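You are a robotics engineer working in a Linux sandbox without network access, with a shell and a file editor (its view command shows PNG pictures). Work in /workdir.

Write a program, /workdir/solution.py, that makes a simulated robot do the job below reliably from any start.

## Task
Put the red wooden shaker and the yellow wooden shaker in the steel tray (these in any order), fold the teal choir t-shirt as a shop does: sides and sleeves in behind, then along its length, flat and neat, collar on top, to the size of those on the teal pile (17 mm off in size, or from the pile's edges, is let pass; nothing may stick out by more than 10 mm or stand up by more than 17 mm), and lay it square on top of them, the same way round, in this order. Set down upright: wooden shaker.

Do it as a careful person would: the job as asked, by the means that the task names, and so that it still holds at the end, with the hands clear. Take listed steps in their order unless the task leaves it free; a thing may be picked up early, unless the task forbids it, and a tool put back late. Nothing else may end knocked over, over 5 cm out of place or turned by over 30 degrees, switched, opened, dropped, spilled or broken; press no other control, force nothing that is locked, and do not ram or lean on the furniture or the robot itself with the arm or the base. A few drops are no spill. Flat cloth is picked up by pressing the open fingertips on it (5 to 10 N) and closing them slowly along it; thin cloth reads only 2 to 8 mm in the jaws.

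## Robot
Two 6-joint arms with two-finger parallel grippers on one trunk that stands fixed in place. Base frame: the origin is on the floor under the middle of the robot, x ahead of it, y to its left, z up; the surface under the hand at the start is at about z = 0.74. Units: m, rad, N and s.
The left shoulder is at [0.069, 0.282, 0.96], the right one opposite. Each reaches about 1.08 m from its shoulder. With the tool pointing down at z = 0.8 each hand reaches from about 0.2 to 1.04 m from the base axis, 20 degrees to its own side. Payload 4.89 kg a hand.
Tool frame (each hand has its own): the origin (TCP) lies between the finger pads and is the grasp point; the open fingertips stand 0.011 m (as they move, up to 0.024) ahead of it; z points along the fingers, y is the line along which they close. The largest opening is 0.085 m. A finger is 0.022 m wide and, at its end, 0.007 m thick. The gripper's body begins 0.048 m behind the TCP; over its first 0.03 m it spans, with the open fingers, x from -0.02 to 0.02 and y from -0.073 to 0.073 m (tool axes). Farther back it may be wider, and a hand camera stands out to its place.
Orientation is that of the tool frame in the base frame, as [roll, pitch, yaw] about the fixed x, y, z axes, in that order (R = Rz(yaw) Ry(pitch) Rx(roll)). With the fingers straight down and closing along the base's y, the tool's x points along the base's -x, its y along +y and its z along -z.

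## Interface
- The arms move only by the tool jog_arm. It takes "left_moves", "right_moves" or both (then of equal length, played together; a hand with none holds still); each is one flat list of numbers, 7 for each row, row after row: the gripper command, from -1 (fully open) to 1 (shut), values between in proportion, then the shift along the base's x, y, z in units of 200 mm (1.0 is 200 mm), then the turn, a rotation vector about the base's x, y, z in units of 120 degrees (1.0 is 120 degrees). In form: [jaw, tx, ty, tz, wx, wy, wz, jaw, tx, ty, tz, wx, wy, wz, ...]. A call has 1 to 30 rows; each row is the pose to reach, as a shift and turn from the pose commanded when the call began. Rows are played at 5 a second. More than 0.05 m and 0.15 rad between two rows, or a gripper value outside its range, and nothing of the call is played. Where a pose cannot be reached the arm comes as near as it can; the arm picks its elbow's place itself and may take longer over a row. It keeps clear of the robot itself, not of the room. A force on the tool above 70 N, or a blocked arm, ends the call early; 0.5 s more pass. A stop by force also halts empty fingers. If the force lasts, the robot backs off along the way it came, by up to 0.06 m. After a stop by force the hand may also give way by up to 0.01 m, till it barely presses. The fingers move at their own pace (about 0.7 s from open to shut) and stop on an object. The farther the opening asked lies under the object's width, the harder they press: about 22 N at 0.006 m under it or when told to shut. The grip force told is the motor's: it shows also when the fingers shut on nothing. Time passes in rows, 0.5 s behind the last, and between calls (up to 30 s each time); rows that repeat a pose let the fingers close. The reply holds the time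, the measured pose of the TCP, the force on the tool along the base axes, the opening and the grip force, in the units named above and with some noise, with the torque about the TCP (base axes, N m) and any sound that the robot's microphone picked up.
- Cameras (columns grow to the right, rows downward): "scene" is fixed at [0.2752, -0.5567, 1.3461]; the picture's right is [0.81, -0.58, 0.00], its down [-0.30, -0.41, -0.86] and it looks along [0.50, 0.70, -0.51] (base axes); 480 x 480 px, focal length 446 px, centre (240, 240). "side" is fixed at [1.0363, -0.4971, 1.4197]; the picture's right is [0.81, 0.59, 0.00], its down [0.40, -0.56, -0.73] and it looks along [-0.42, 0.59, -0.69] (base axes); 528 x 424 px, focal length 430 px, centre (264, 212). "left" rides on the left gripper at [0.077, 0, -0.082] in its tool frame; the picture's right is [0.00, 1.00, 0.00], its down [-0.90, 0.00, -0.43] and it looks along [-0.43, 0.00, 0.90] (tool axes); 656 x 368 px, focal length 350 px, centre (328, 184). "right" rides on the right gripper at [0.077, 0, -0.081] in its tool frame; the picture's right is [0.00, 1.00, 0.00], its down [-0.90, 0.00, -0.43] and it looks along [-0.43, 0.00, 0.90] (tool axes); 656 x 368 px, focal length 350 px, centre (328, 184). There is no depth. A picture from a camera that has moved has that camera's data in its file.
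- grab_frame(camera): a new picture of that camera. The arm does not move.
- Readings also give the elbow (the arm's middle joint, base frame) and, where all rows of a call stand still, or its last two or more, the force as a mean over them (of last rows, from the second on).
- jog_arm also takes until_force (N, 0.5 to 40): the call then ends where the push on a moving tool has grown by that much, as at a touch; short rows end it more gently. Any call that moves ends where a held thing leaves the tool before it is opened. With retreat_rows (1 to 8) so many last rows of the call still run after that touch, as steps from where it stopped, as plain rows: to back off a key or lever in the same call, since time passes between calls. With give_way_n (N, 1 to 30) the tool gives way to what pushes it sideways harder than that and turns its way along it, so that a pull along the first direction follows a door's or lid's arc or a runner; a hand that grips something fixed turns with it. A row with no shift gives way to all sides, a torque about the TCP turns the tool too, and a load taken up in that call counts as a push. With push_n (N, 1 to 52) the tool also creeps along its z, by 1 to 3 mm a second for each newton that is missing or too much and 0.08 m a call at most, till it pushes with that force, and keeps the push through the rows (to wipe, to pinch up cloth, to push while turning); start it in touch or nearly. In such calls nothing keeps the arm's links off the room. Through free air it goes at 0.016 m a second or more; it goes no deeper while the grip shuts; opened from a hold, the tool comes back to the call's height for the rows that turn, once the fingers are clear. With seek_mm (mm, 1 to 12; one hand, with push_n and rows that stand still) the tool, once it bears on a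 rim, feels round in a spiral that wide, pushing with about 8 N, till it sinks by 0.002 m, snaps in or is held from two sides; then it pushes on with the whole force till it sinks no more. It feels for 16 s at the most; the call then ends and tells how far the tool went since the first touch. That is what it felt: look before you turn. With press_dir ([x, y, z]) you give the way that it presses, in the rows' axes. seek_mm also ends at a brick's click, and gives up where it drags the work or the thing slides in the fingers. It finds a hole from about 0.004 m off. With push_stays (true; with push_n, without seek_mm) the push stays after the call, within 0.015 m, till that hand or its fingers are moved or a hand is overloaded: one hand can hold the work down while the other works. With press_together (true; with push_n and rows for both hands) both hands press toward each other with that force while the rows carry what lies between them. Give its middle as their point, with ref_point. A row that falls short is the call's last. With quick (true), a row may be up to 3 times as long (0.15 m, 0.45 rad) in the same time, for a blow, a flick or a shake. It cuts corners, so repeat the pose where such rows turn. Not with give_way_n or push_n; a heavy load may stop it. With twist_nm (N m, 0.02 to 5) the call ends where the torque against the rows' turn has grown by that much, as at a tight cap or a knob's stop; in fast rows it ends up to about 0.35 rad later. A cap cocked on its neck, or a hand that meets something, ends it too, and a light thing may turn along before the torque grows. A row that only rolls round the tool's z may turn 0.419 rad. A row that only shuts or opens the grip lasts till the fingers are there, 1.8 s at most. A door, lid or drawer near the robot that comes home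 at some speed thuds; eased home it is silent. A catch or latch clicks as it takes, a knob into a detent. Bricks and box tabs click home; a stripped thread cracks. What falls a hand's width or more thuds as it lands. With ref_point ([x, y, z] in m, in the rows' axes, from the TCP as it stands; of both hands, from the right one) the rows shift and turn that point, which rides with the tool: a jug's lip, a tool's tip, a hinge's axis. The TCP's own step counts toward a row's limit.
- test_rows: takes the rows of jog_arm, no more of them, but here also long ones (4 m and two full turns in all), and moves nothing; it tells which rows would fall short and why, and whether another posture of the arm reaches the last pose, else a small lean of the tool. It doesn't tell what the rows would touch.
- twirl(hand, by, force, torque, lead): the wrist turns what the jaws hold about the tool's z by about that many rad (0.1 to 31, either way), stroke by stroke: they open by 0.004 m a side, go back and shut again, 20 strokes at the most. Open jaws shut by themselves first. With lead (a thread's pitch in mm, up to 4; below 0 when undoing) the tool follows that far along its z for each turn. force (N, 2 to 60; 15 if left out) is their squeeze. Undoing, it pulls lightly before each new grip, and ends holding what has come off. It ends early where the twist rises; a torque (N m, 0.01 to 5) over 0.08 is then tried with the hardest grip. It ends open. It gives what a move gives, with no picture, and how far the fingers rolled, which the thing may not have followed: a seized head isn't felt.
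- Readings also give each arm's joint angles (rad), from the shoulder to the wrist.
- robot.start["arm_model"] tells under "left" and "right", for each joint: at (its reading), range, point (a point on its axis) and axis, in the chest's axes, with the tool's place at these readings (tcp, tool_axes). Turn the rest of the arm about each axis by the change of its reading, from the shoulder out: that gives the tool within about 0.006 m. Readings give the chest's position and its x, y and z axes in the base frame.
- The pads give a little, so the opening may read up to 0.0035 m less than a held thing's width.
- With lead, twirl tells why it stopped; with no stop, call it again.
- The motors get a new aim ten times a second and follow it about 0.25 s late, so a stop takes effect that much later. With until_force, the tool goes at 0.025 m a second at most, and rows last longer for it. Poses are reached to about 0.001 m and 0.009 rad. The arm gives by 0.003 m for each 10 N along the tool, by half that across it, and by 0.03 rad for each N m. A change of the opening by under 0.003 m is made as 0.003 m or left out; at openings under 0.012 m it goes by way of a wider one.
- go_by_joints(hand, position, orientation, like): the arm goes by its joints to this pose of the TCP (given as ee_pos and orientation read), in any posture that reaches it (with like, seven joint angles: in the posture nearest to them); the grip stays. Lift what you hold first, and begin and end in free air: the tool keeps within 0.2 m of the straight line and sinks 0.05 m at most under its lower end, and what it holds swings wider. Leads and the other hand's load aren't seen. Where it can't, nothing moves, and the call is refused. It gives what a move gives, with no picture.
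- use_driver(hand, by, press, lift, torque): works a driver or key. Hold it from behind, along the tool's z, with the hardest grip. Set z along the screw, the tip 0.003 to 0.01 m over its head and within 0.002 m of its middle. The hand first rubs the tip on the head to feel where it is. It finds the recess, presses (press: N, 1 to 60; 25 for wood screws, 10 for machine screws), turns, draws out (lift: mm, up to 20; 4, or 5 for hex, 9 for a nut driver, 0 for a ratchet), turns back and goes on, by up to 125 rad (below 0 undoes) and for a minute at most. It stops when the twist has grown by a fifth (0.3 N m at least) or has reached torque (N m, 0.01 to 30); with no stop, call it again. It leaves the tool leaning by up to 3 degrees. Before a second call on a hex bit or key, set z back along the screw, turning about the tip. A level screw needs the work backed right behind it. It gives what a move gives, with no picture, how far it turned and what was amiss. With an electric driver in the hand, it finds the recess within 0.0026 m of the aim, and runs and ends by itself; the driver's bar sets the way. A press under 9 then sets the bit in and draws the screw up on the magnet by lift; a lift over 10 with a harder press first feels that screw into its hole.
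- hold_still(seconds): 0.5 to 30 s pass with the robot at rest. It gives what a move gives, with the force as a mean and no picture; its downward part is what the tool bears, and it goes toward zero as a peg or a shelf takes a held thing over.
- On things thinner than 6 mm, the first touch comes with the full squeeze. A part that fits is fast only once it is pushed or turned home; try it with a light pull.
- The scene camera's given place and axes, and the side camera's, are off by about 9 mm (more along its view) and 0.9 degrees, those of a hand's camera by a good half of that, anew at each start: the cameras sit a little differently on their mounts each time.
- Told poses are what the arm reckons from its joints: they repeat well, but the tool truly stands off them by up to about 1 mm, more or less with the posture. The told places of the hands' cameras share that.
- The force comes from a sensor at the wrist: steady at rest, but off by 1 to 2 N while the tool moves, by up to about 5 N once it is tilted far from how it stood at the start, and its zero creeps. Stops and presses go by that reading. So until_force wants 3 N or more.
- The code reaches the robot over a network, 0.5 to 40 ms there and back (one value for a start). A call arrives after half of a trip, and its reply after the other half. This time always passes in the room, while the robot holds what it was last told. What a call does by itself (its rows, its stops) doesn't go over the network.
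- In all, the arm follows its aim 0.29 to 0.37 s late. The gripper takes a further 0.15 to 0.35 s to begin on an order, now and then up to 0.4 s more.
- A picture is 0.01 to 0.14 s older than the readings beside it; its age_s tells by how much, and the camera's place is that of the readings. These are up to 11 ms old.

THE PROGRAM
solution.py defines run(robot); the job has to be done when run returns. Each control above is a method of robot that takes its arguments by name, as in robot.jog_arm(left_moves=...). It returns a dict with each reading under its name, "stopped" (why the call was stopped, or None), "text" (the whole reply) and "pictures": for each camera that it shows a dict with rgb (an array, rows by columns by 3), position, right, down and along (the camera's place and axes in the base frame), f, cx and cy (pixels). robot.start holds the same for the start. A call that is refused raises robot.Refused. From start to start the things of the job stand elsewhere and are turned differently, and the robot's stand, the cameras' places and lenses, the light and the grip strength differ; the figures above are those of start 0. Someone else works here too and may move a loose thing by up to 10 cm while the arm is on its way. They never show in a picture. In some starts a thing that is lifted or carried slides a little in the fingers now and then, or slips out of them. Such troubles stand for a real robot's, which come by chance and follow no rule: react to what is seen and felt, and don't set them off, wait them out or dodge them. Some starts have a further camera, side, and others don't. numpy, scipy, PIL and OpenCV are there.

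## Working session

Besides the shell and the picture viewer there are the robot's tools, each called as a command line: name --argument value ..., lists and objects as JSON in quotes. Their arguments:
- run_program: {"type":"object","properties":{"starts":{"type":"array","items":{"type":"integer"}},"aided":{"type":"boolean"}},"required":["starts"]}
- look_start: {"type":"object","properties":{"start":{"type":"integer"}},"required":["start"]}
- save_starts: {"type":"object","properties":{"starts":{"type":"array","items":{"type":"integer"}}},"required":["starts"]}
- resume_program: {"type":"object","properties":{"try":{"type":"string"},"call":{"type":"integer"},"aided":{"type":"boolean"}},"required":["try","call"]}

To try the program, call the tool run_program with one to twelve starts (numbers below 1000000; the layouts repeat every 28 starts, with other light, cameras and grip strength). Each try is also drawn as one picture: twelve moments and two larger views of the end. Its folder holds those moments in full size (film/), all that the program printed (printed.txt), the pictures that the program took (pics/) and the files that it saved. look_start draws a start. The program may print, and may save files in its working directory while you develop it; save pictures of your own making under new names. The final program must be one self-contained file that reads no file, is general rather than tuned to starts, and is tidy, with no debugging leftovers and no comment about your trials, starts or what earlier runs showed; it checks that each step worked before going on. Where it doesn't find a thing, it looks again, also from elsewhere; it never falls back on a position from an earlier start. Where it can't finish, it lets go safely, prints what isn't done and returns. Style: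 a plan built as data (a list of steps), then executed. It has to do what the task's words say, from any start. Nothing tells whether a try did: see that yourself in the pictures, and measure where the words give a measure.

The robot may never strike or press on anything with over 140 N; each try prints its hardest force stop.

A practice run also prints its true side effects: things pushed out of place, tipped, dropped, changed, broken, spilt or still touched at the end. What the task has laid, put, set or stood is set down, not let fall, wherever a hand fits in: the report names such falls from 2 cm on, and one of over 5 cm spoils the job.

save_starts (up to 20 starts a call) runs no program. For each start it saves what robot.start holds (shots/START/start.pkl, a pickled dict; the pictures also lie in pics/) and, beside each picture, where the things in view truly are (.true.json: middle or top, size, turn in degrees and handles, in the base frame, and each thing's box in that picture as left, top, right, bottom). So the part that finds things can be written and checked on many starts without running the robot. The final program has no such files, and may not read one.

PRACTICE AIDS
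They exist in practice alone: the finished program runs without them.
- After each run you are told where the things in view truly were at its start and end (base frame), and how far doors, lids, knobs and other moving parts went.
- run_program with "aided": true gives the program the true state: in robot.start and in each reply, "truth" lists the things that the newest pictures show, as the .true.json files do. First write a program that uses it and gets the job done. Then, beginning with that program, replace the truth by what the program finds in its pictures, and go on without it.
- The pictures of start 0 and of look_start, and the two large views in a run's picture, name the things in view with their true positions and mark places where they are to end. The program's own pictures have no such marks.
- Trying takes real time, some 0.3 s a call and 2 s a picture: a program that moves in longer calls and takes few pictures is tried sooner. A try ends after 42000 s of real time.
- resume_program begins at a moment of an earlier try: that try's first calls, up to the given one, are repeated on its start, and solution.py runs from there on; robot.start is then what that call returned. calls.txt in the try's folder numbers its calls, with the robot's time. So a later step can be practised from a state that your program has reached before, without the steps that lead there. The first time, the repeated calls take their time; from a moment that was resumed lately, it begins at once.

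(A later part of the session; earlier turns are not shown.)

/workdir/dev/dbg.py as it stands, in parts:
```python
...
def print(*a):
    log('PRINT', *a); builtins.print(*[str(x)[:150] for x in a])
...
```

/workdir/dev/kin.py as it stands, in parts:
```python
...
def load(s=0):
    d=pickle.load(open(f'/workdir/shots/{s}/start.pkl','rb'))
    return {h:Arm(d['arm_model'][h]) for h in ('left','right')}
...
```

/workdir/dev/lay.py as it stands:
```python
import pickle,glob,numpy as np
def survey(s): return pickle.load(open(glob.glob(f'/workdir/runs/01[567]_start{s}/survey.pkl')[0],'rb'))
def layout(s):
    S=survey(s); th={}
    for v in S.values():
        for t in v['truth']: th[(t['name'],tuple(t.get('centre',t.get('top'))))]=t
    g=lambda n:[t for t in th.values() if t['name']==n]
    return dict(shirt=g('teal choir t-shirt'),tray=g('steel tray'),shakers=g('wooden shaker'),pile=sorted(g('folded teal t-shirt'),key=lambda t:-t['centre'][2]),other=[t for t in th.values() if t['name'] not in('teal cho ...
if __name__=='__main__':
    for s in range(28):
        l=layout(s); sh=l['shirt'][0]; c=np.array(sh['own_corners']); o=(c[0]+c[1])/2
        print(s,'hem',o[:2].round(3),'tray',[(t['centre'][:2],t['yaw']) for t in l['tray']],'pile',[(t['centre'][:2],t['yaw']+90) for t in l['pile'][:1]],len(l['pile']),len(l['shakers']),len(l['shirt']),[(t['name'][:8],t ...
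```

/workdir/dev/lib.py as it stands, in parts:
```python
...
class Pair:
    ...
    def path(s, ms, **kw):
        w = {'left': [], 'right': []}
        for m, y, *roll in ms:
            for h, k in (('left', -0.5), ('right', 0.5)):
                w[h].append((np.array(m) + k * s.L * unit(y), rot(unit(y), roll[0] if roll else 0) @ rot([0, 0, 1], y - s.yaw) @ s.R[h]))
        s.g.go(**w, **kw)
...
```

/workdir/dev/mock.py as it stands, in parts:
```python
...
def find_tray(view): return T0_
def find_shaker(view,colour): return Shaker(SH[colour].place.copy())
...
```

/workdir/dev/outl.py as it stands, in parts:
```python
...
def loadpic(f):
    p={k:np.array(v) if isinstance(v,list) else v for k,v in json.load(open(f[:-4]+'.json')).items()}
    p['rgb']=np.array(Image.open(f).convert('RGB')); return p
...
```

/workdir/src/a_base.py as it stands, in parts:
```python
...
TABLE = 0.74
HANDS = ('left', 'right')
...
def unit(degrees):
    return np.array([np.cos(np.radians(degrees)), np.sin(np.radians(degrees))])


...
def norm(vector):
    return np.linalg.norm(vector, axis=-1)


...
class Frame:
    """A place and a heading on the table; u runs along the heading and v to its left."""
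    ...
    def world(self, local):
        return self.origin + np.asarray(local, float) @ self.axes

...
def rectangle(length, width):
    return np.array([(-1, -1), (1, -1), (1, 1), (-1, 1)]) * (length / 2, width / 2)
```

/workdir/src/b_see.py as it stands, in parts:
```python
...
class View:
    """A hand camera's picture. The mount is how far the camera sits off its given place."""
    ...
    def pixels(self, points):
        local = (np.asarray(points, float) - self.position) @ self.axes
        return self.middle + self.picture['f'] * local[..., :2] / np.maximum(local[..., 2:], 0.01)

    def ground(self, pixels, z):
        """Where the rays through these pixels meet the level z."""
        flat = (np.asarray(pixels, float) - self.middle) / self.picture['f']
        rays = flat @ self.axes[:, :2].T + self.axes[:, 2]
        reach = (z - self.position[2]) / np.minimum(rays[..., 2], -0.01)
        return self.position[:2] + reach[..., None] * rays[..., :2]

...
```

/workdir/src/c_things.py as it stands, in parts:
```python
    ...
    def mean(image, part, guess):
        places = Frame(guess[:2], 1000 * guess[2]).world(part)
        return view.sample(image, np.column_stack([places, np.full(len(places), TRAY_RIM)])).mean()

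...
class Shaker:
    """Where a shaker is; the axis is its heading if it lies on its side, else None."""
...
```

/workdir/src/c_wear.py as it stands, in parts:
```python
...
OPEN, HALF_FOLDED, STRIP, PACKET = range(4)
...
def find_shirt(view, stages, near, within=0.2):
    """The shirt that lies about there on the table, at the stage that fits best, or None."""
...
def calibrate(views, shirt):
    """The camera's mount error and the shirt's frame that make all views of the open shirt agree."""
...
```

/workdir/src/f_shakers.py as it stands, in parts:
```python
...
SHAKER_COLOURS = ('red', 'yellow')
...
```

run_program --starts '[99,100,102,105,107,110,87,111,91,94,109,106]'

```text
start 99: the program ran to its end; ended at 294 s after 163 calls; force stops 0; side effects: none; picture: runs/030_start99/film.png
truly, at the start (base frame, m): wooden shaker middle [0.801, 0.065, 0.77], turned -71.0 degrees; choir tray top [0.822, 0.191, 0.744], turned -90.0 degrees; wooden shaker middle [0.654, 0.152, 0.77], turned -21.0 degrees; teal choir t-shirt middle [0.866, -0.23, 0.742], its own corners (two of the hem, then the upper outer ends) [[0.635, -0.064, 0.742], [0.634, -0.397, 0.742], [0.981, -0.483, 0.743], [0.981, 0.022, 0.743]], the middle of its top edge [1.069, -0.23, 0.742], 100% lying open; steel tray middle [0.822, 0.191, 0.755], turned -90.0 degrees; folded teal t-shirt middle [0.782, -0.627, 0.771], turned -69.0 degrees
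truly, at the end (base frame, m): wooden shaker middle [0.846, 0.214, 0.774], turned -16.0 degrees; choir tray top [0.822, 0.191, 0.744], turned -90.0 degrees; wooden shaker middle [0.795, 0.164, 0.774], turned -17.0 degrees; teal choir t-shirt middle [0.76, -0.624, 0.793], its own corners (two of the hem, then the upper outer ends) [[0.828, -0.567, 0.791], [0.845, -0.614, 0.79], [0.785, -0.563, 0.796], [0.76, -0.596, 0.786]], the middle of its top edge [0.871, -0.595, 0.784], 29% lying open; steel tray middle [0.822, 0.191, 0.755], turned -90.0 degrees; folded teal t-shirt middle [0.774, -0.622, 0.771], turned -71.0 degrees; folded teal t-shirt middle [0.774, -0.623, 0.75], turned -72.0 degrees
put the shakers in the tray: the yellow shaker is not where it was
The job is done.

start 100: the program ran to its end; ended at 309 s after 175 calls; force stops 0; side effects: none; picture: runs/030_start100/film.png
truly, at the start (base frame, m): wooden shaker middle [0.66, 0.076, 0.77], turned -110.0 degrees; choir tray top [0.856, 0.188, 0.744], turned -103.0 degrees; wooden shaker middle [0.683, 0.211, 0.77], turned -89.0 degrees; teal choir t-shirt middle [0.863, -0.21, 0.742], its own corners (two of the hem, then the upper outer ends) [[0.635, -0.04, 0.742], [0.629, -0.372, 0.742], [0.973, -0.464, 0.743], [0.982, 0.04, 0.743]], the middle of its top edge [1.066, -0.214, 0.742], 100% lying open; steel tray middle [0.856, 0.188, 0.755], turned -103.0 degrees; folded teal t-shirt middle [0.79, -0.615, 0.771], turned -109.0 degrees; folded teal t-shirt middle [0.789, -0.609, 0.75], turned -112.0 degrees
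truly, at the end (base frame, m): wooden shaker middle [0.825, 0.167, 0.774], turned -92.0 degrees; choir tray top [0.857, 0.188, 0.744], turned -103.0 degrees; wooden shaker middle [0.887, 0.204, 0.774], turned -84.0 degrees; teal choir t-shirt middle [0.777, -0.604, 0.793], its own corners (two of the hem, then the upper outer ends) [[0.872, -0.593, 0.791], [0.839, -0.651, 0.793], [0.84, -0.574, 0.796], [0.795, -0.599, 0.786]], the middle of its top edge [0.883, -0.645, 0.783], 29% lying open; steel tray middle [0.857, 0.188, 0.755], turned -103.0 degrees; folded teal t-shirt middle [0.79, -0.609, 0.771], turned -109.0 degrees; folded teal t-shirt middle [0.786, -0.61, 0.75], turned -111.0 degrees
The job is done.

start 102: the program ran to its end; ended at 282 s after 151 calls; force stops 0; side effects: none; picture: runs/030_start102/film.png
truly, at the start (base frame, m): wooden shaker middle [0.644, 0.085, 0.77], turned -106.0 degrees; choir tray top [0.875, 0.169, 0.744], turned -75.0 degrees; wooden shaker middle [0.638, 0.194, 0.77], turned -85.0 degrees; teal choir t-shirt middle [0.836, -0.219, 0.742], its own corners (two of the hem, then the upper outer ends) [[0.609, -0.045, 0.742], [0.6, -0.378, 0.742], [0.944, -0.474, 0.743], [0.958, 0.03, 0.743]], the middle of its top edge [1.039, -0.224, 0.742], 100% lying open
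truly, at the end (base frame, m): wooden shaker middle [0.856, 0.136, 0.774], turned -61.0 degrees; choir tray top [0.875, 0.169, 0.744], turned -75.0 degrees; wooden shaker middle [0.892, 0.198, 0.774], turned -49.0 degrees; teal choir t-shirt middle [0.84, -0.633, 0.794], its own corners (two of the hem, then the upper outer ends) [[0.928, -0.61, 0.792], [0.919, -0.661, 0.796], [0.894, -0.589, 0.8], [0.861, -0.61, 0.789]], the middle of its top edge [0.945, -0.65, 0.784], 27% lying open; steel tray middle [0.875, 0.169, 0.755], turned -75.0 degrees; folded teal t-shirt middle [0.85, -0.634, 0.771], turned -95.0 degrees; folded teal t-shirt middle [0.847, -0.642, 0.75], turned -97.0 degrees
The job is done.

start 105: the program ran to its end; ended at 327 s after 177 calls; force stops 0; side effects: none; picture: runs/030_start105/film.png
truly, at the start (base frame, m): wooden shaker middle [0.739, 0.024, 0.77], turned 83.0 degrees; choir tray top [0.915, 0.16, 0.744], turned -105.0 degrees; wooden shaker middle [0.658, 0.173, 0.77], turned 102.0 degrees; teal choir t-shirt middle [0.848, -0.223, 0.742], its own corners (two of the hem, then the upper outer ends) [[0.612, -0.063, 0.742], [0.621, -0.396, 0.742], [0.97, -0.472, 0.743], [0.956, 0.032, 0.743]], the middle of its top edge [1.051, -0.218, 0.742], 100% lying open; steel tray middle [0.915, 0.16, 0.755], turned -105.0 degrees
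truly, at the end (base frame, m): wooden shaker middle [0.946, 0.177, 0.774], turned 71.0 degrees; choir tray top [0.915, 0.16, 0.744], turned -105.0 degrees; wooden shaker middle [0.884, 0.141, 0.774], turned 113.0 degrees; teal choir t-shirt middle [0.868, -0.647, 0.792], its own corners (two of the hem, then the upper outer ends) [[0.948, -0.619, 0.793], [0.928, -0.687, 0.789], [0.931, -0.608, 0.797], [0.896, -0.691, 0.789]], the middle of its top edge [0.988, -0.676, 0.783], 30% lying open; steel tray middle [0.915, 0.16, 0.755], turned -105.0 degrees; folded teal t-shirt middle [0.881, -0.651, 0.771], turned -104.0 degrees; folded teal t-shirt middle [0.877, -0.656, 0.75], turned -106.0 degrees
put the shakers in the tray: stopped in row 5 (left hand): the held thing left the tool; the commanded pose is now the measured one
put the shakers in the tray: stopped in row 4 (left hand): the held thing left the tool; the commanded pose is now the measured one
The job is done.

start 107: the program ran to its end; ended at 291 s after 151 calls; force stops 0; side effects: none; picture: runs/030_start107/film.png
truly, at the start (base frame, m): wooden shaker middle [0.637, 0.1, 0.77], turned -90.0 degrees; choir tray top [0.91, 0.18, 0.744], turned -96.0 degrees; wooden shaker middle [0.725, 0.06, 0.77], turned -104.0 degrees; teal choir t-shirt middle [0.833, -0.222, 0.742], its own corners (two of the hem, then the upper outer ends) [[0.602, -0.055, 0.742], [0.601, -0.388, 0.742], [0.947, -0.475, 0.743], [0.949, 0.029, 0.743]], the middle of its top edge [1.036, -0.223, 0.742], 100% lying open
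truly, at the end (base frame, m): wooden shaker middle [0.88, 0.157, 0.774], turned -65.0 degrees; choir tray top [0.91, 0.18, 0.744], turned -96.0 degrees; wooden shaker middle [0.935, 0.202, 0.774], turned -80.0 degrees; teal choir t-shirt middle [0.877, -0.621, 0.793], its own corners (two of the hem, then the upper outer ends) [[0.957, -0.598, 0.79], [0.954, -0.643, 0.788], [0.927, -0.567, 0.795], [0.923, -0.67, 0.791]], the middle of its top edge [0.991, -0.618, 0.783], 28% lying open; steel tray middle [0.91, 0.18, 0.755], turned -96.0 degrees; folded teal t-shirt middle [0.891, -0.618, 0.771], turned -89.0 degrees; folded teal t-shirt middle [0.89, -0.622, 0.75], turned -91.0 degrees
The job is done.

start 110: the program ran to its end; ended at 377 s after 203 calls; force stops 0; side effects: none; picture: runs/030_start110/film.png
truly, at the start (base frame, m): wooden shaker middle [0.73, 0.009, 0.77], turned 102.0 degrees; choir tray top [0.942, 0.155, 0.744], turned -120.0 degrees; wooden shaker middle [0.675, 0.118, 0.77], turned -98.0 degrees; teal choir t-shirt middle [0.839, -0.222, 0.742], its own corners (two of the hem, then the upper outer ends) [[0.608, -0.055, 0.742], [0.607, -0.388, 0.742], [0.953, -0.475, 0.743], [0.954, 0.03, 0.743]], the middle of its top edge [1.042, -0.222, 0.742], 100% lying open; steel tray middle [0.942, 0.155, 0.755], turned -120.0 degrees
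truly, at the end (base frame, m): wooden shaker middle [0.905, 0.144, 0.774], turned 59.0 degrees; choir tray top [0.942, 0.155, 0.744], turned -120.0 degrees; wooden shaker middle [0.975, 0.163, 0.774], turned -102.0 degrees; teal choir t-shirt middle [0.817, -0.67, 0.793], its own corners (two of the hem, then the upper outer ends) [[0.89, -0.614, 0.791], [0.898, -0.674, 0.788], [0.85, -0.608, 0.796], [0.862, -0.703, 0.79]], the middle of its top edge [0.929, -0.643, 0.783], 29% lying open; steel tray middle [0.942, 0.155, 0.755], turned -120.0 degrees; folded teal t-shirt middle [0.833, -0.665, 0.771], turned -75.0 degrees; folded teal t-shirt middle [0.834, -0.664, 0.75], turned -76.0 degrees
put the shakers in the tray: stopped in row 7 (left hand): the held thing left the tool; the commanded pose is now the measured one
put the shakers in the tray: the red shaker is not where it was
The job is done.

start 87: the program ran to its end; ended at 282 s after 147 calls; force stops 0; side effects: none; picture: runs/030_start87/film.png
truly, at the start (base frame, m): wooden shaker middle [0.714, 0.067, 0.77], turned -5.0 degrees; choir tray top [0.864, 0.08, 0.744], turned -91.0 degrees; wooden shaker middle [0.781, 0.202, 0.77], turned -81.0 degrees; teal choir t-shirt middle [0.891, -0.274, 0.742], its own corners (two of the hem, then the upper outer ends) [[0.662, -0.105, 0.742], [0.657, -0.438, 0.742], [1.002, -0.528, 0.743], [1.009, -0.024, 0.743]], the middle of its top edge [1.094, -0.277, 0.742], 100% lying open; steel tray middle [0.864, 0.08, 0.755], turned -91.0 degrees
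truly, at the end (base frame, m): wooden shaker middle [0.834, 0.054, 0.774], turned 22.0 degrees; choir tray top [0.864, 0.08, 0.744], turned -91.0 degrees; wooden shaker middle [0.888, 0.104, 0.774], turned -65.0 degrees; teal choir t-shirt middle [0.805, -0.721, 0.792], its own corners (two of the hem, then the upper outer ends) [[0.896, -0.656, 0.792], [0.882, -0.723, 0.787], [0.863, -0.668, 0.796], [0.843, -0.763, 0.791]], the middle of its top edge [0.916, -0.706, 0.783], 28% lying open; steel tray middle [0.864, 0.08, 0.755], turned -91.0 degrees; folded teal t-shirt middle [0.818, -0.717, 0.771], turned -82.0 degrees; folded teal t-shirt middle [0.82, -0.714, 0.75], turned -83.0 degrees
The job is done.

start 111: the program ran to its end; ended at 311 s after 175 calls; force stops 0; side effects: none; picture: runs/030_start111/film.png
truly, at the start (base frame, m): wooden shaker middle [0.661, -0.054, 0.77], turned -77.0 degrees; choir tray top [0.885, 0.08, 0.744], turned -124.0 degrees; wooden shaker middle [0.731, -0.029, 0.77], turned -61.0 degrees; teal choir t-shirt middle [0.841, -0.316, 0.742], its own corners (two of the hem, then the upper outer ends) [[0.602, -0.16, 0.742], [0.618, -0.493, 0.742], [0.968, -0.562, 0.743], [0.944, -0.058, 0.743]], the middle of its top edge [1.044, -0.306, 0.742], 100% lying open
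truly, at the end (base frame, m): wooden shaker middle [0.849, 0.073, 0.774], turned -75.0 degrees; choir tray top [0.885, 0.08, 0.744], turned -124.0 degrees; wooden shaker middle [0.918, 0.086, 0.774], turned -90.0 degrees; teal choir t-shirt middle [0.841, -0.736, 0.793], its own corners (two of the hem, then the upper outer ends) [[0.891, -0.637, 0.79], [0.917, -0.708, 0.788], [0.872, -0.663, 0.803], [0.894, -0.748, 0.79]], the middle of its top edge [0.942, -0.689, 0.783], 27% lying open; steel tray middle [0.885, 0.08, 0.755], turned -124.0 degrees; folded teal t-shirt middle [0.856, -0.734, 0.771], turned -68.0 degrees; folded teal t-shirt middle [0.858, -0.742, 0.75], turned -67.0 degrees
The job is done.

start 91: the program ran to its end; ended at 291 s after 151 calls; force stops 0; side effects: none; picture: runs/030_start91/film.png
truly, at the start (base frame, m): wooden shaker middle [0.7, 0.102, 0.77], turned -71.0 degrees; choir tray top [0.861, 0.131, 0.744], turned -83.0 degrees; wooden shaker middle [0.697, 0.204, 0.77], turned -92.0 degrees; teal choir t-shirt middle [0.858, -0.208, 0.742], its own corners (two of the hem, then the upper outer ends) [[0.622, -0.049, 0.742], [0.631, -0.381, 0.742], [0.98, -0.457, 0.743], [0.965, 0.047, 0.743]], the middle of its top edge [1.061, -0.202, 0.742], 100% lying open; steel tray middle [0.861, 0.131, 0.755], turned -83.0 degrees
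truly, at the end (base frame, m): wooden shaker middle [0.888, 0.108, 0.774], turned -38.0 degrees; choir tray top [0.861, 0.131, 0.744], turned -83.0 degrees; wooden shaker middle [0.832, 0.151, 0.774], turned -67.0 degrees; teal choir t-shirt middle [0.863, -0.651, 0.794], its own corners (two of the hem, then the upper outer ends) [[0.955, -0.649, 0.792], [0.928, -0.7, 0.795], [0.924, -0.617, 0.802], [0.863, -0.613, 0.79]], the middle of its top edge [0.97, -0.691, 0.783], 28% lying open; steel tray middle [0.861, 0.131, 0.755], turned -83.0 degrees; folded teal t-shirt middle [0.877, -0.654, 0.771], turned -109.0 degrees; folded teal t-shirt middle [0.873, -0.655, 0.75], turned -111.0 degrees
The job is done.

start 94: the program ran to its end; ended at 311 s after 167 calls; force stops 0; side effects: none; picture: runs/030_start94/film.png
truly, at the start (base frame, m): wooden shaker middle [0.809, -0.069, 0.77], turned -83.0 degrees; choir tray top [0.877, 0.063, 0.744], turned -97.0 degrees; wooden shaker middle [0.661, 0.166, 0.77], turned -97.0 degrees; teal choir t-shirt middle [0.862, -0.261, 0.742], its own corners (two of the hem, then the upper outer ends) [[0.628, -0.098, 0.742], [0.633, -0.431, 0.742], [0.981, -0.512, 0.743], [0.972, -0.007, 0.743]], the middle of its top edge [1.065, -0.258, 0.742], 100% lying open; steel tray middle [0.877, 0.063, 0.755], turned -97.0 degrees
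truly, at the end (base frame, m): wooden shaker middle [0.897, 0.035, 0.774], turned -55.0 degrees; choir tray top [0.877, 0.063, 0.744], turned -97.0 degrees; wooden shaker middle [0.853, 0.091, 0.774], turned -82.0 degrees; teal choir t-shirt middle [0.843, -0.719, 0.793], its own corners (two of the hem, then the upper outer ends) [[0.904, -0.651, 0.791], [0.921, -0.709, 0.79], [0.879, -0.653, 0.796], [0.884, -0.735, 0.79]], the middle of its top edge [0.949, -0.676, 0.783], 28% lying open; steel tray middle [0.877, 0.063, 0.755], turned -97.0 degrees; folded teal t-shirt middle [0.856, -0.712, 0.771], turned -70.0 degrees; folded teal t-shirt middle [0.857, -0.718, 0.75], turned -69.0 degrees
put the shakers in the tray: stopped in row 7 (left hand): the held thing left the tool; the commanded pose is now the measured one
letting go: stopped in row 1 (left hand): the held thing left the tool; the commanded pose is now the measured one
The job is done.

start 109: the program ran to its end; ended at 288 s after 151 calls; force stops 0; side effects: none; picture: runs/030_start109/film.png
truly, at the start (base frame, m): wooden shaker middle [0.785, 0.01, 0.77], turned -120.0 degrees; choir tray top [0.942, 0.171, 0.744], turned -125.0 degrees; wooden shaker middle [0.695, 0.069, 0.77], turned -125.0 degrees; teal choir t-shirt middle [0.897, -0.223, 0.742], its own corners (two of the hem, then the upper outer ends) [[0.67, -0.05, 0.742], [0.661, -0.383, 0.742], [1.005, -0.477, 0.743], [1.018, 0.027, 0.743]], the middle of its top edge [1.1, -0.228, 0.742], 100% lying open; steel tray middle [0.942, 0.171, 0.755], turned -125.0 degrees; folded teal t-shirt middle [0.787, -0.625, 0.771], turned -102.0 degrees; folded teal t-shirt middle [0.785, -0.624, 0.75],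 turned -105.0 degrees
truly, at the end (base frame, m): wooden shaker middle [0.949, 0.191, 0.774], turned -126.0 degrees; choir tray top [0.942, 0.171, 0.744], turned -125.0 degrees; wooden shaker middle [0.905, 0.163, 0.774], turned -132.0 degrees; teal choir t-shirt middle [0.764, -0.615, 0.793], its own corners (two of the hem, then the upper outer ends) [[0.864, -0.592, 0.792], [0.837, -0.66, 0.788], [0.822, -0.579, 0.802], [0.771, -0.574, 0.79]], the middle of its top edge [0.872, -0.641, 0.783], 28% lying open; steel tray middle [0.942, 0.171, 0.755], turned -125.0 degrees; folded teal t-shirt middle [0.782, -0.616, 0.771], turned -102.0 degrees; folded teal t-shirt middle [0.778, -0.623, 0.75], turned -104.0 degrees
The job is done.

start 106: the program ran to its end; ended at 289 s after 157 calls; force stops 0; side effects: none; picture: runs/030_start106/film.png
truly, at the start (base frame, m): wooden shaker middle [0.783, 0.078, 0.77], turned -54.0 degrees; choir tray top [0.86, 0.249, 0.744], turned -121.0 degrees; wooden shaker middle [0.703, 0.154, 0.77], turned -72.0 degrees; teal choir t-shirt middle [0.856, -0.165, 0.742], its own corners (two of the hem, then the upper outer ends) [[0.635, 0.016, 0.742], [0.615, -0.317, 0.742], [0.955, -0.424, 0.743], [0.986, 0.08, 0.743]], the middle of its top edge [1.059, -0.177, 0.742], 100% lying open; steel tray middle [0.86, 0.249, 0.755], turned -121.0 degrees
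truly, at the end (base frame, m): wooden shaker middle [0.867, 0.214, 0.774], turned -59.0 degrees; choir tray top [0.86, 0.249, 0.744], turned -121.0 degrees; wooden shaker middle [0.849, 0.283, 0.774], turned -78.0 degrees; teal choir t-shirt middle [0.782, -0.606, 0.793], its own corners (two of the hem, then the upper outer ends) [[0.877, -0.605, 0.792], [0.85, -0.655, 0.791], [0.842, -0.571, 0.798], [0.811, -0.626, 0.787]], the middle of its top edge [0.885, -0.646, 0.783], 28% lying open; steel tray middle [0.86, 0.249, 0.755], turned -121.0 degrees; folded teal t-shirt middle [0.79, -0.609, 0.771], turned -109.0 degrees; folded teal t-shirt middle [0.786, -0.609, 0.75], turned -112.0 degrees
Not done: have the shakers still in the tray
```

```bash
cd /workdir; ls runs/030_start106 runs/030_start106/film; ls runs/030_start106/pics | grep png | tail -12; tail -22 runs/030_start106/calls.txt | cut -c1-200; cat runs/030_start106/pics/$(ls runs/030_start106/pics | grep json | tail -1)
```

```text
runs/030_start106:
calls.txt
film
film.png
pics
printed.txt
solution.py

runs/030_start106/film:
00_0s.png
01_18s.png
02_36s.png
03_53s.png
04_73s.png
05_95s.png
06_119s.png
07_150s.png
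08_179s.png
09_213s.png
10_254s.png
11_289s.png
149_right.png
155_right.png
157_right.png
159_right.png
169_right.png
171_right.png
173_right.png
180_right.png
183_left.png
185_left.png
187_left.png
189_left.png
136 256.5 s jog_arm
137 259.9 s jog_arm
138 262.9 s jog_arm
139 262.9 s grab_frame
140 266.0 s jog_arm
141 266.0 s grab_frame
142 266.8 s jog_arm
143 266.8 s grab_frame
144 269.5 s jog_arm
145 273.9 s jog_arm
146 278.1 s jog_arm
147 279.6 s jog_arm
148 283.2 s jog_arm
149 283.2 s grab_frame
150 284.8 s jog_arm
151 284.8 s grab_frame
152 286.6 s jog_arm
153 286.6 s grab_frame
154 287.9 s jog_arm
155 287.9 s grab_frame
156 289.0 s jog_arm
157 289.0 s grab_frame
{"position": [0.7542, 0.2888, 0.9802], "right": [-0.0001, 1.0, -0.0076], "down": [0.9023, 0.0034, 0.4309], "along": [0.431, -0.0068, -0.9023], "f": 350.3, "cx": 328.0, "cy": 184.0, "age_s": 0.032}
```

View /workdir/runs/030_start106/film.png

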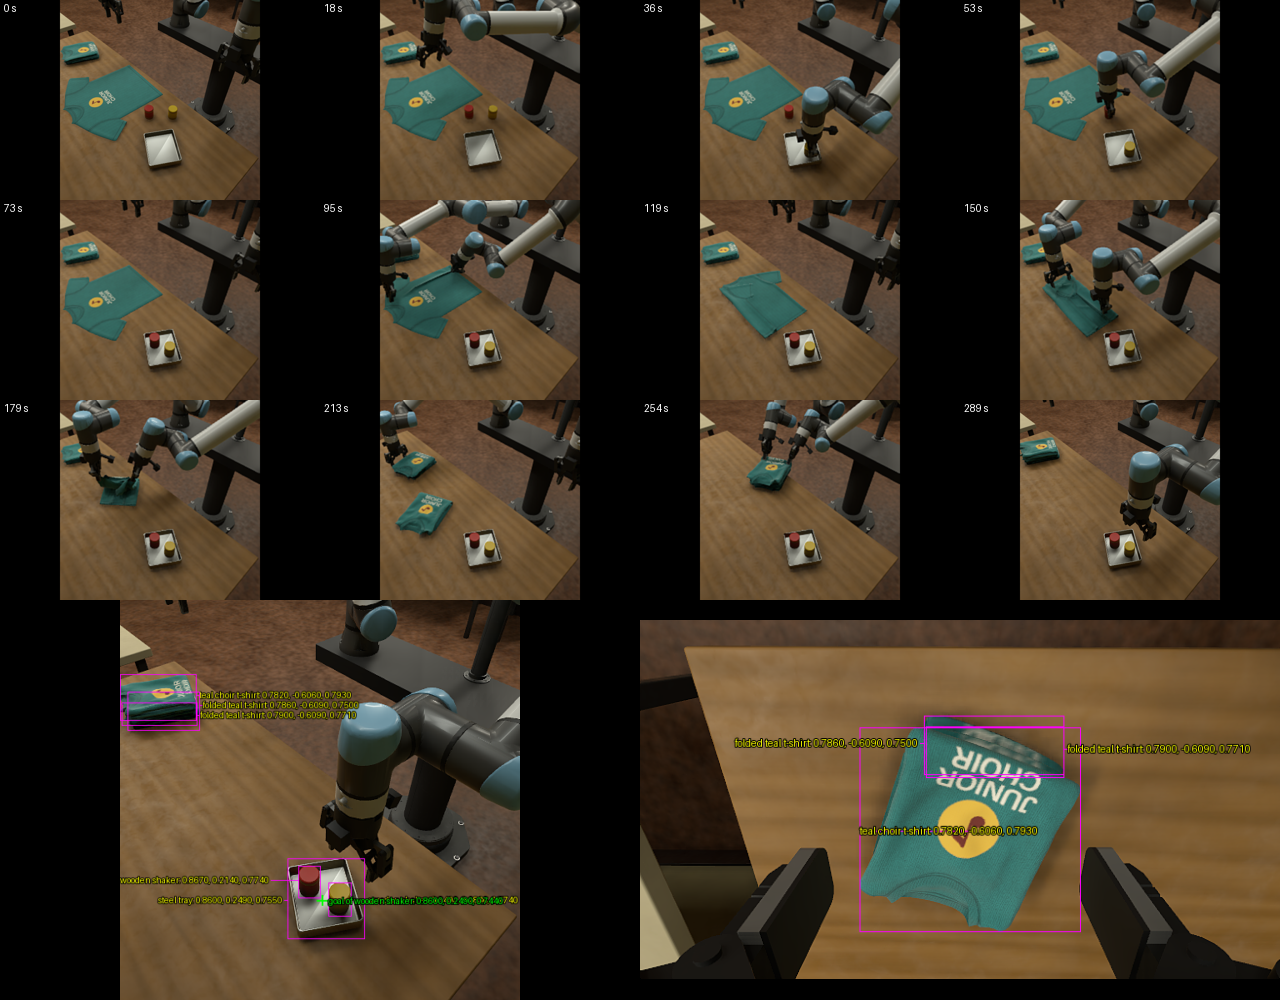

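```bash
cd /workdir; cat > dev/t30.py <<'E'
exec(open('/workdir/dev/load.py').read())
def viewof(f,opening=0.085):
    p=loadpic(f); A=np.array([p[k] for k in ('right','down','along')],float).T
    C=np.array([[0,1,0],[-0.9026,0,-0.4305],[-0.4305,0,0.9026]]).T
    R=A@C.T; u,_,vt=np.linalg.svd(R); R=u@vt
    pos=np.array(p['position'])-R@np.array([0.077,0,-0.082])
    return View(p,(pos,R),opening,np.zeros(6))
if __name__=='__main__':
    ims=[]
    for n in sys.argv[2:]:
        f=glob.glob(f'/workdir/runs/{sys.argv[1]}/pics/{n}_*.png')[0]; v=viewof(f)
        t=find_tray(v); print(n,t,[find_shaker(v,c) for c in SHAKER_COLOURS])
        ims.append(v.picture['rgb'][...,::-1])
    while len(ims)%2: ims.append(ims[0]*0)
    cv2.imwrite('/workdir/dev/m.png',np.vstack([np.hstack(ims[i:i+2]) for i in range(0,len(ims),2)]))
E
python dev/t30.py 030_start106 183 185 187 189
```

```text
183 None [None, Shaker(place=array([0.87108491, 0.2990356 ]), axis=np.float64(23.588848622428632), misfit=0.0019165986979768944)]
185 Frame(origin=array([0.86324645, 0.25932902]), heading=np.float64(57.35577980356999)) [Shaker(place=array([0.88723094, 0.21202029]), axis=np.float64(-9.699421731405518), misfit=0.0010541952885206197), Shaker(place=array([0.86511887, 0.29497291]), axis=np.float64(23.11748742073013), misfit=0.0015299544902697515)]
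187 Frame(origin=array([0.85918068, 0.25067291]), heading=np.float64(58.04490202955117)) [Shaker(place=array([0.88641612, 0.21566671]), axis=np.float64(35.48195860892193), misfit=0.002107614811075997), Shaker(place=array([0.86009832, 0.30624132]), axis=np.float64(51.86008393907424), misfit=0.0021679233610966183)]
189 None [None, Shaker(place=array([0.86605205, 0.28730974]), axis=np.float64(4.698562260713429), misfit=0.0012256336552594542)]
```

View /workdir/dev/m.png

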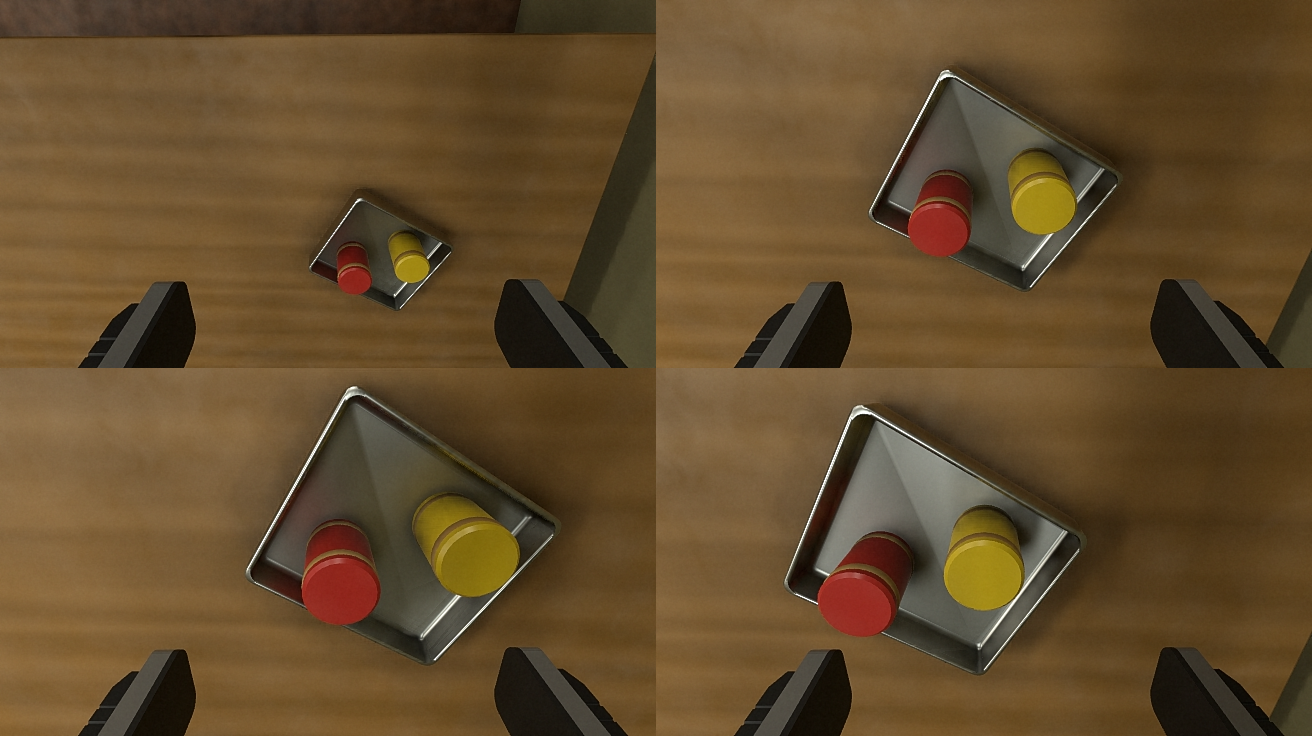

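```bash
cd /workdir; cat > dev/un.py <<'E'
# helpers for unaided runs (pictures only)
exec(open('/workdir/dev/load.py').read())
def viewof(f,mount=np.zeros(6),opening=0.085):
    p=loadpic(f); A=np.array([p[k] for k in ('right','down','along')],float).T
    C=np.array([[0,1,0],[-0.9026,0,-0.4305],[-0.4305,0,0.9026]]).T
    R=A@C.T; u,_,vt=np.linalg.svd(R); R=u@vt
    pos=np.array(p['position'])-R@np.array([0.077,0,-0.082])
    v=View(p,(pos,R),opening,mount); v.file=f; return v
def pics(d,hand): return [f for f in sorted(glob.glob(d+f'/pics/*_{hand}.png')) if not os.path.basename(f).startswith('000')]
def mounts_of(d):
    c=d+'/../../dev/cache_'+os.path.basename(d)+'.pkl'
    if os.path.exists(c): return pickle.load(open(c,'rb'))
    M={}
    for hand in HANDS:
        fs=pics(d,hand)
        for i in range(len(fs)-1):
            a=viewof(fs[i]); s=find_shirt(a,[OPEN],np.array([.8,-.23]),.4)
            if s: M[hand]=calibrate([a,viewof(fs[i+1])],s.frame)[0]; break
    pickle.dump(M,open(c,'wb')); return M
def dirs(run,only=None):
    return [d for d in sorted(glob.glob(f'/workdir/runs/{run}_start*'),key=lambda d:int(d.split('start')[-1])) if not only or d.split('start')[-1] in only]
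def sheet(ims,cols,name='m'):
    ims=list(ims)
    while len(ims)%cols: ims.append(np.zeros_like(ims[0]))
    cv2.imwrite(f'/workdir/dev/{name}.png',np.vstack([np.hstack(ims[i:i+cols]) for i in range(0,len(ims),cols)]))
E
cat > dev/t31.py <<'E'
exec(open('/workdir/dev/un.py').read())
d='/workdir/runs/030_start106'; M=mounts_of(d); print(M)
ims=[]
def fits(view,pixels):
    ways = unit(np.arange(0, 360, 15)); extents = (pixels @ ways).max(axis=0); start = view.ground(pixels.mean(axis=0), TABLE + 0.03)
    def misfit(guess):
        rims = Shaker(guess[:2], *(1000 * guess[2:])).rims()
        return ((view.pixels(rims) @ ways).max(axis=0) - extents) * norm(rims[0] - view.position) / view.picture['f']
    F=[least_squares(misfit, np.array([*start, *axis]), loss='soft_l1', f_scale=0.002, diff_step=1e-3) for axis in ([], [0.03], [0.09], [0.15])]
    print('     costs',[round(f.cost*1e6) for f in F]); P.append((pixels,Shaker(F[0].x)))
    return old(view,pixels)
old=fit_shaker; fit_shaker=fits
for n in (183,185,187,189):
    v=viewof(glob.glob(d+f'/pics/{n}_*.png')[0],M['left']); P=[]
    print(n,[find_shaker(v,c) for c in SHAKER_COLOURS])
    im=v.picture['rgb'][...,::-1].copy()
    for px,s in P:
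        cv2.polylines(im,[px.astype(np.int32)],True,(255,255,255),1); cv2.polylines(im,[cv2.convexHull(v.pixels(s.rims()).astype(np.int32))],True,(255,0,0),1)
    ims.append(im)
sheet(ims,2)
E
python dev/t31.py
```

```text
{'left': array([-0.00671761, -0.00453792,  0.02061901, -0.00328398,  0.00340486,
       -0.00033174]), 'right': array([ 0.00163298,  0.00453785,  0.00020776, -0.00501158,  0.00150186,
       -0.00171984])}
     costs [263, 144, 168, 167]
     costs [76, 28, 214, 32]
183 [None, Shaker(place=array([0.86196127, 0.28813904]), axis=np.float64(22.723191926800467), misfit=0.00138129661781337)]
     costs [50, 98, 161, 108]
     costs [19, 83, 187, 101]
185 [Shaker(place=array([0.86971107, 0.21113476]), axis=None, misfit=0.0016426799655275726), Shaker(place=array([0.85052188, 0.28206514]), axis=None, misfit=0.0012834378769111816)]
     costs [158, 95, 115, 107]
     costs [60, 63, 66, 243]
187 [Shaker(place=array([0.88184709, 0.20593468]), axis=np.float64(51.23073723710349), misfit=0.0016387295482326216), Shaker(place=array([0.84887313, 0.28249691]), axis=None, misfit=0.0023110194764617022)]
     costs [12, 89, 197, 104]
189 [None, Shaker(place=array([0.85080463, 0.28112546]), axis=None, misfit=0.0010408842870361103)]
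```

View /workdir/dev/m.png

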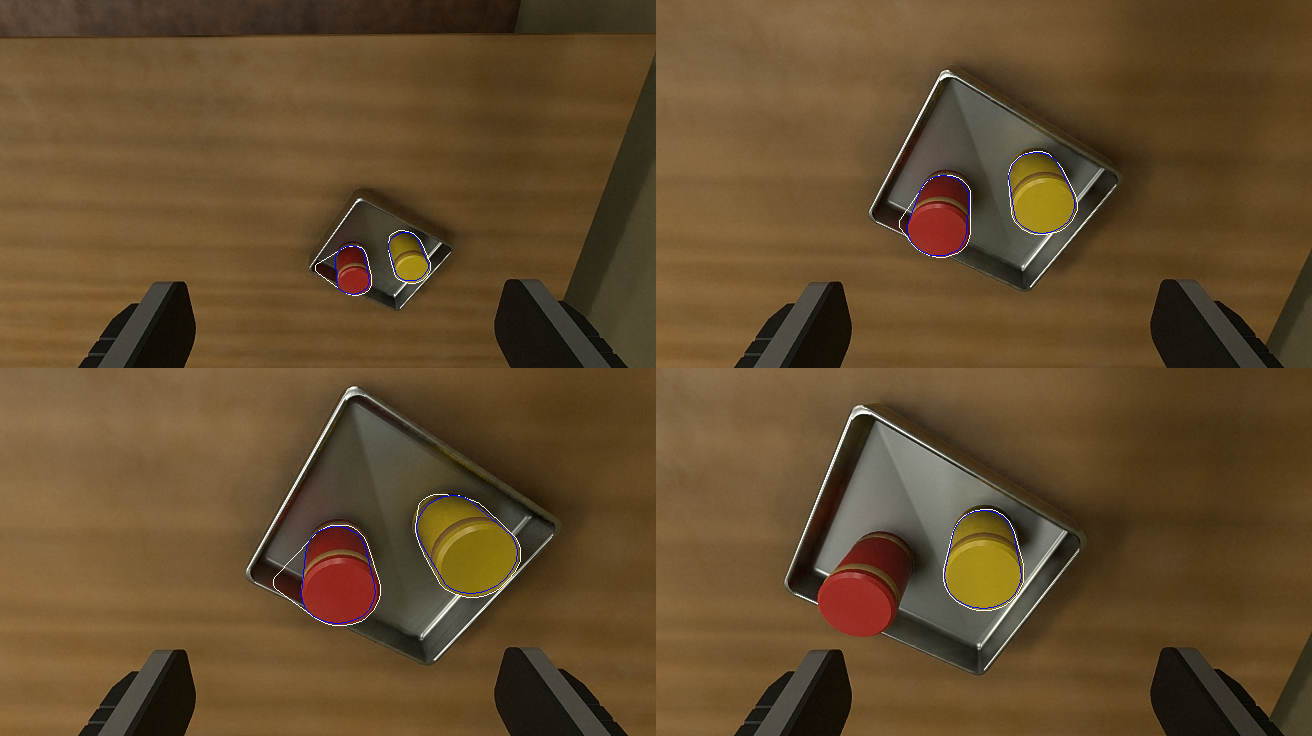

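```bash
cd /workdir; cat > dev/ends.py <<'E'
# start: (top pile shirt x, y, turned)
ENDS={99:(.774,-.622,-71),100:(.79,-.609,-109),102:(.85,-.634,-95),105:(.881,-.651,-104),107:(.891,-.618,-89),110:(.833,-.665,-75),
87:(.818,-.717,-82),111:(.856,-.734,-68),91:(.877,-.654,-109),94:(.856,-.712,-70),109:(.782,-.616,-102),106:(.79,-.609,-109)}
E
cat > dev/fu.py <<'E'
# final stacks of unaided runs: fu.py RUN cols [starts]
exec(open('/workdir/dev/un.py').read()); exec(open('/workdir/dev/ends.py').read())
run=sys.argv[1]; cols=int(sys.argv[2]); N=1600//cols; only=sys.argv[3].split(',') if len(sys.argv)>3 else None; ims=[]
for d in dirs(run,only):
    s=int(d.split('start')[-1]); v=viewof(pics(d,'right')[-1],mounts_of(d)['right'])
    x,y,t=ENDS[s]; F=Frame(np.array([x,y]),t+90)
    z=.797; h=.15; res=2*h/N; V,U=np.meshgrid(h-res*np.arange(N),h-res*np.arange(N)); W=F.world(np.stack([U,V],-1))
    im=cv2.remap(v.picture['rgb'],v.pixels(np.dstack([W,np.full((N,N),z)])).astype('f4'),None,cv2.INTER_CUBIC)[...,::-1].copy()
    im=cv2.convertScaleAbs(im,alpha=125/np.median(im[...,1][im[...,1]>0]))
    cv2.polylines(im,[((h-rectangle(0.229,0.189)[:,::-1])/res).astype(np.int32)],True,(255,255,255),1)
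    cv2.putText(im,f"{s}",(4,14),0,0.5,(0,255,255)); ims.append(im)
sheet(ims,cols)
E
python dev/fu.py 030 4
```

```text
(no output)
```

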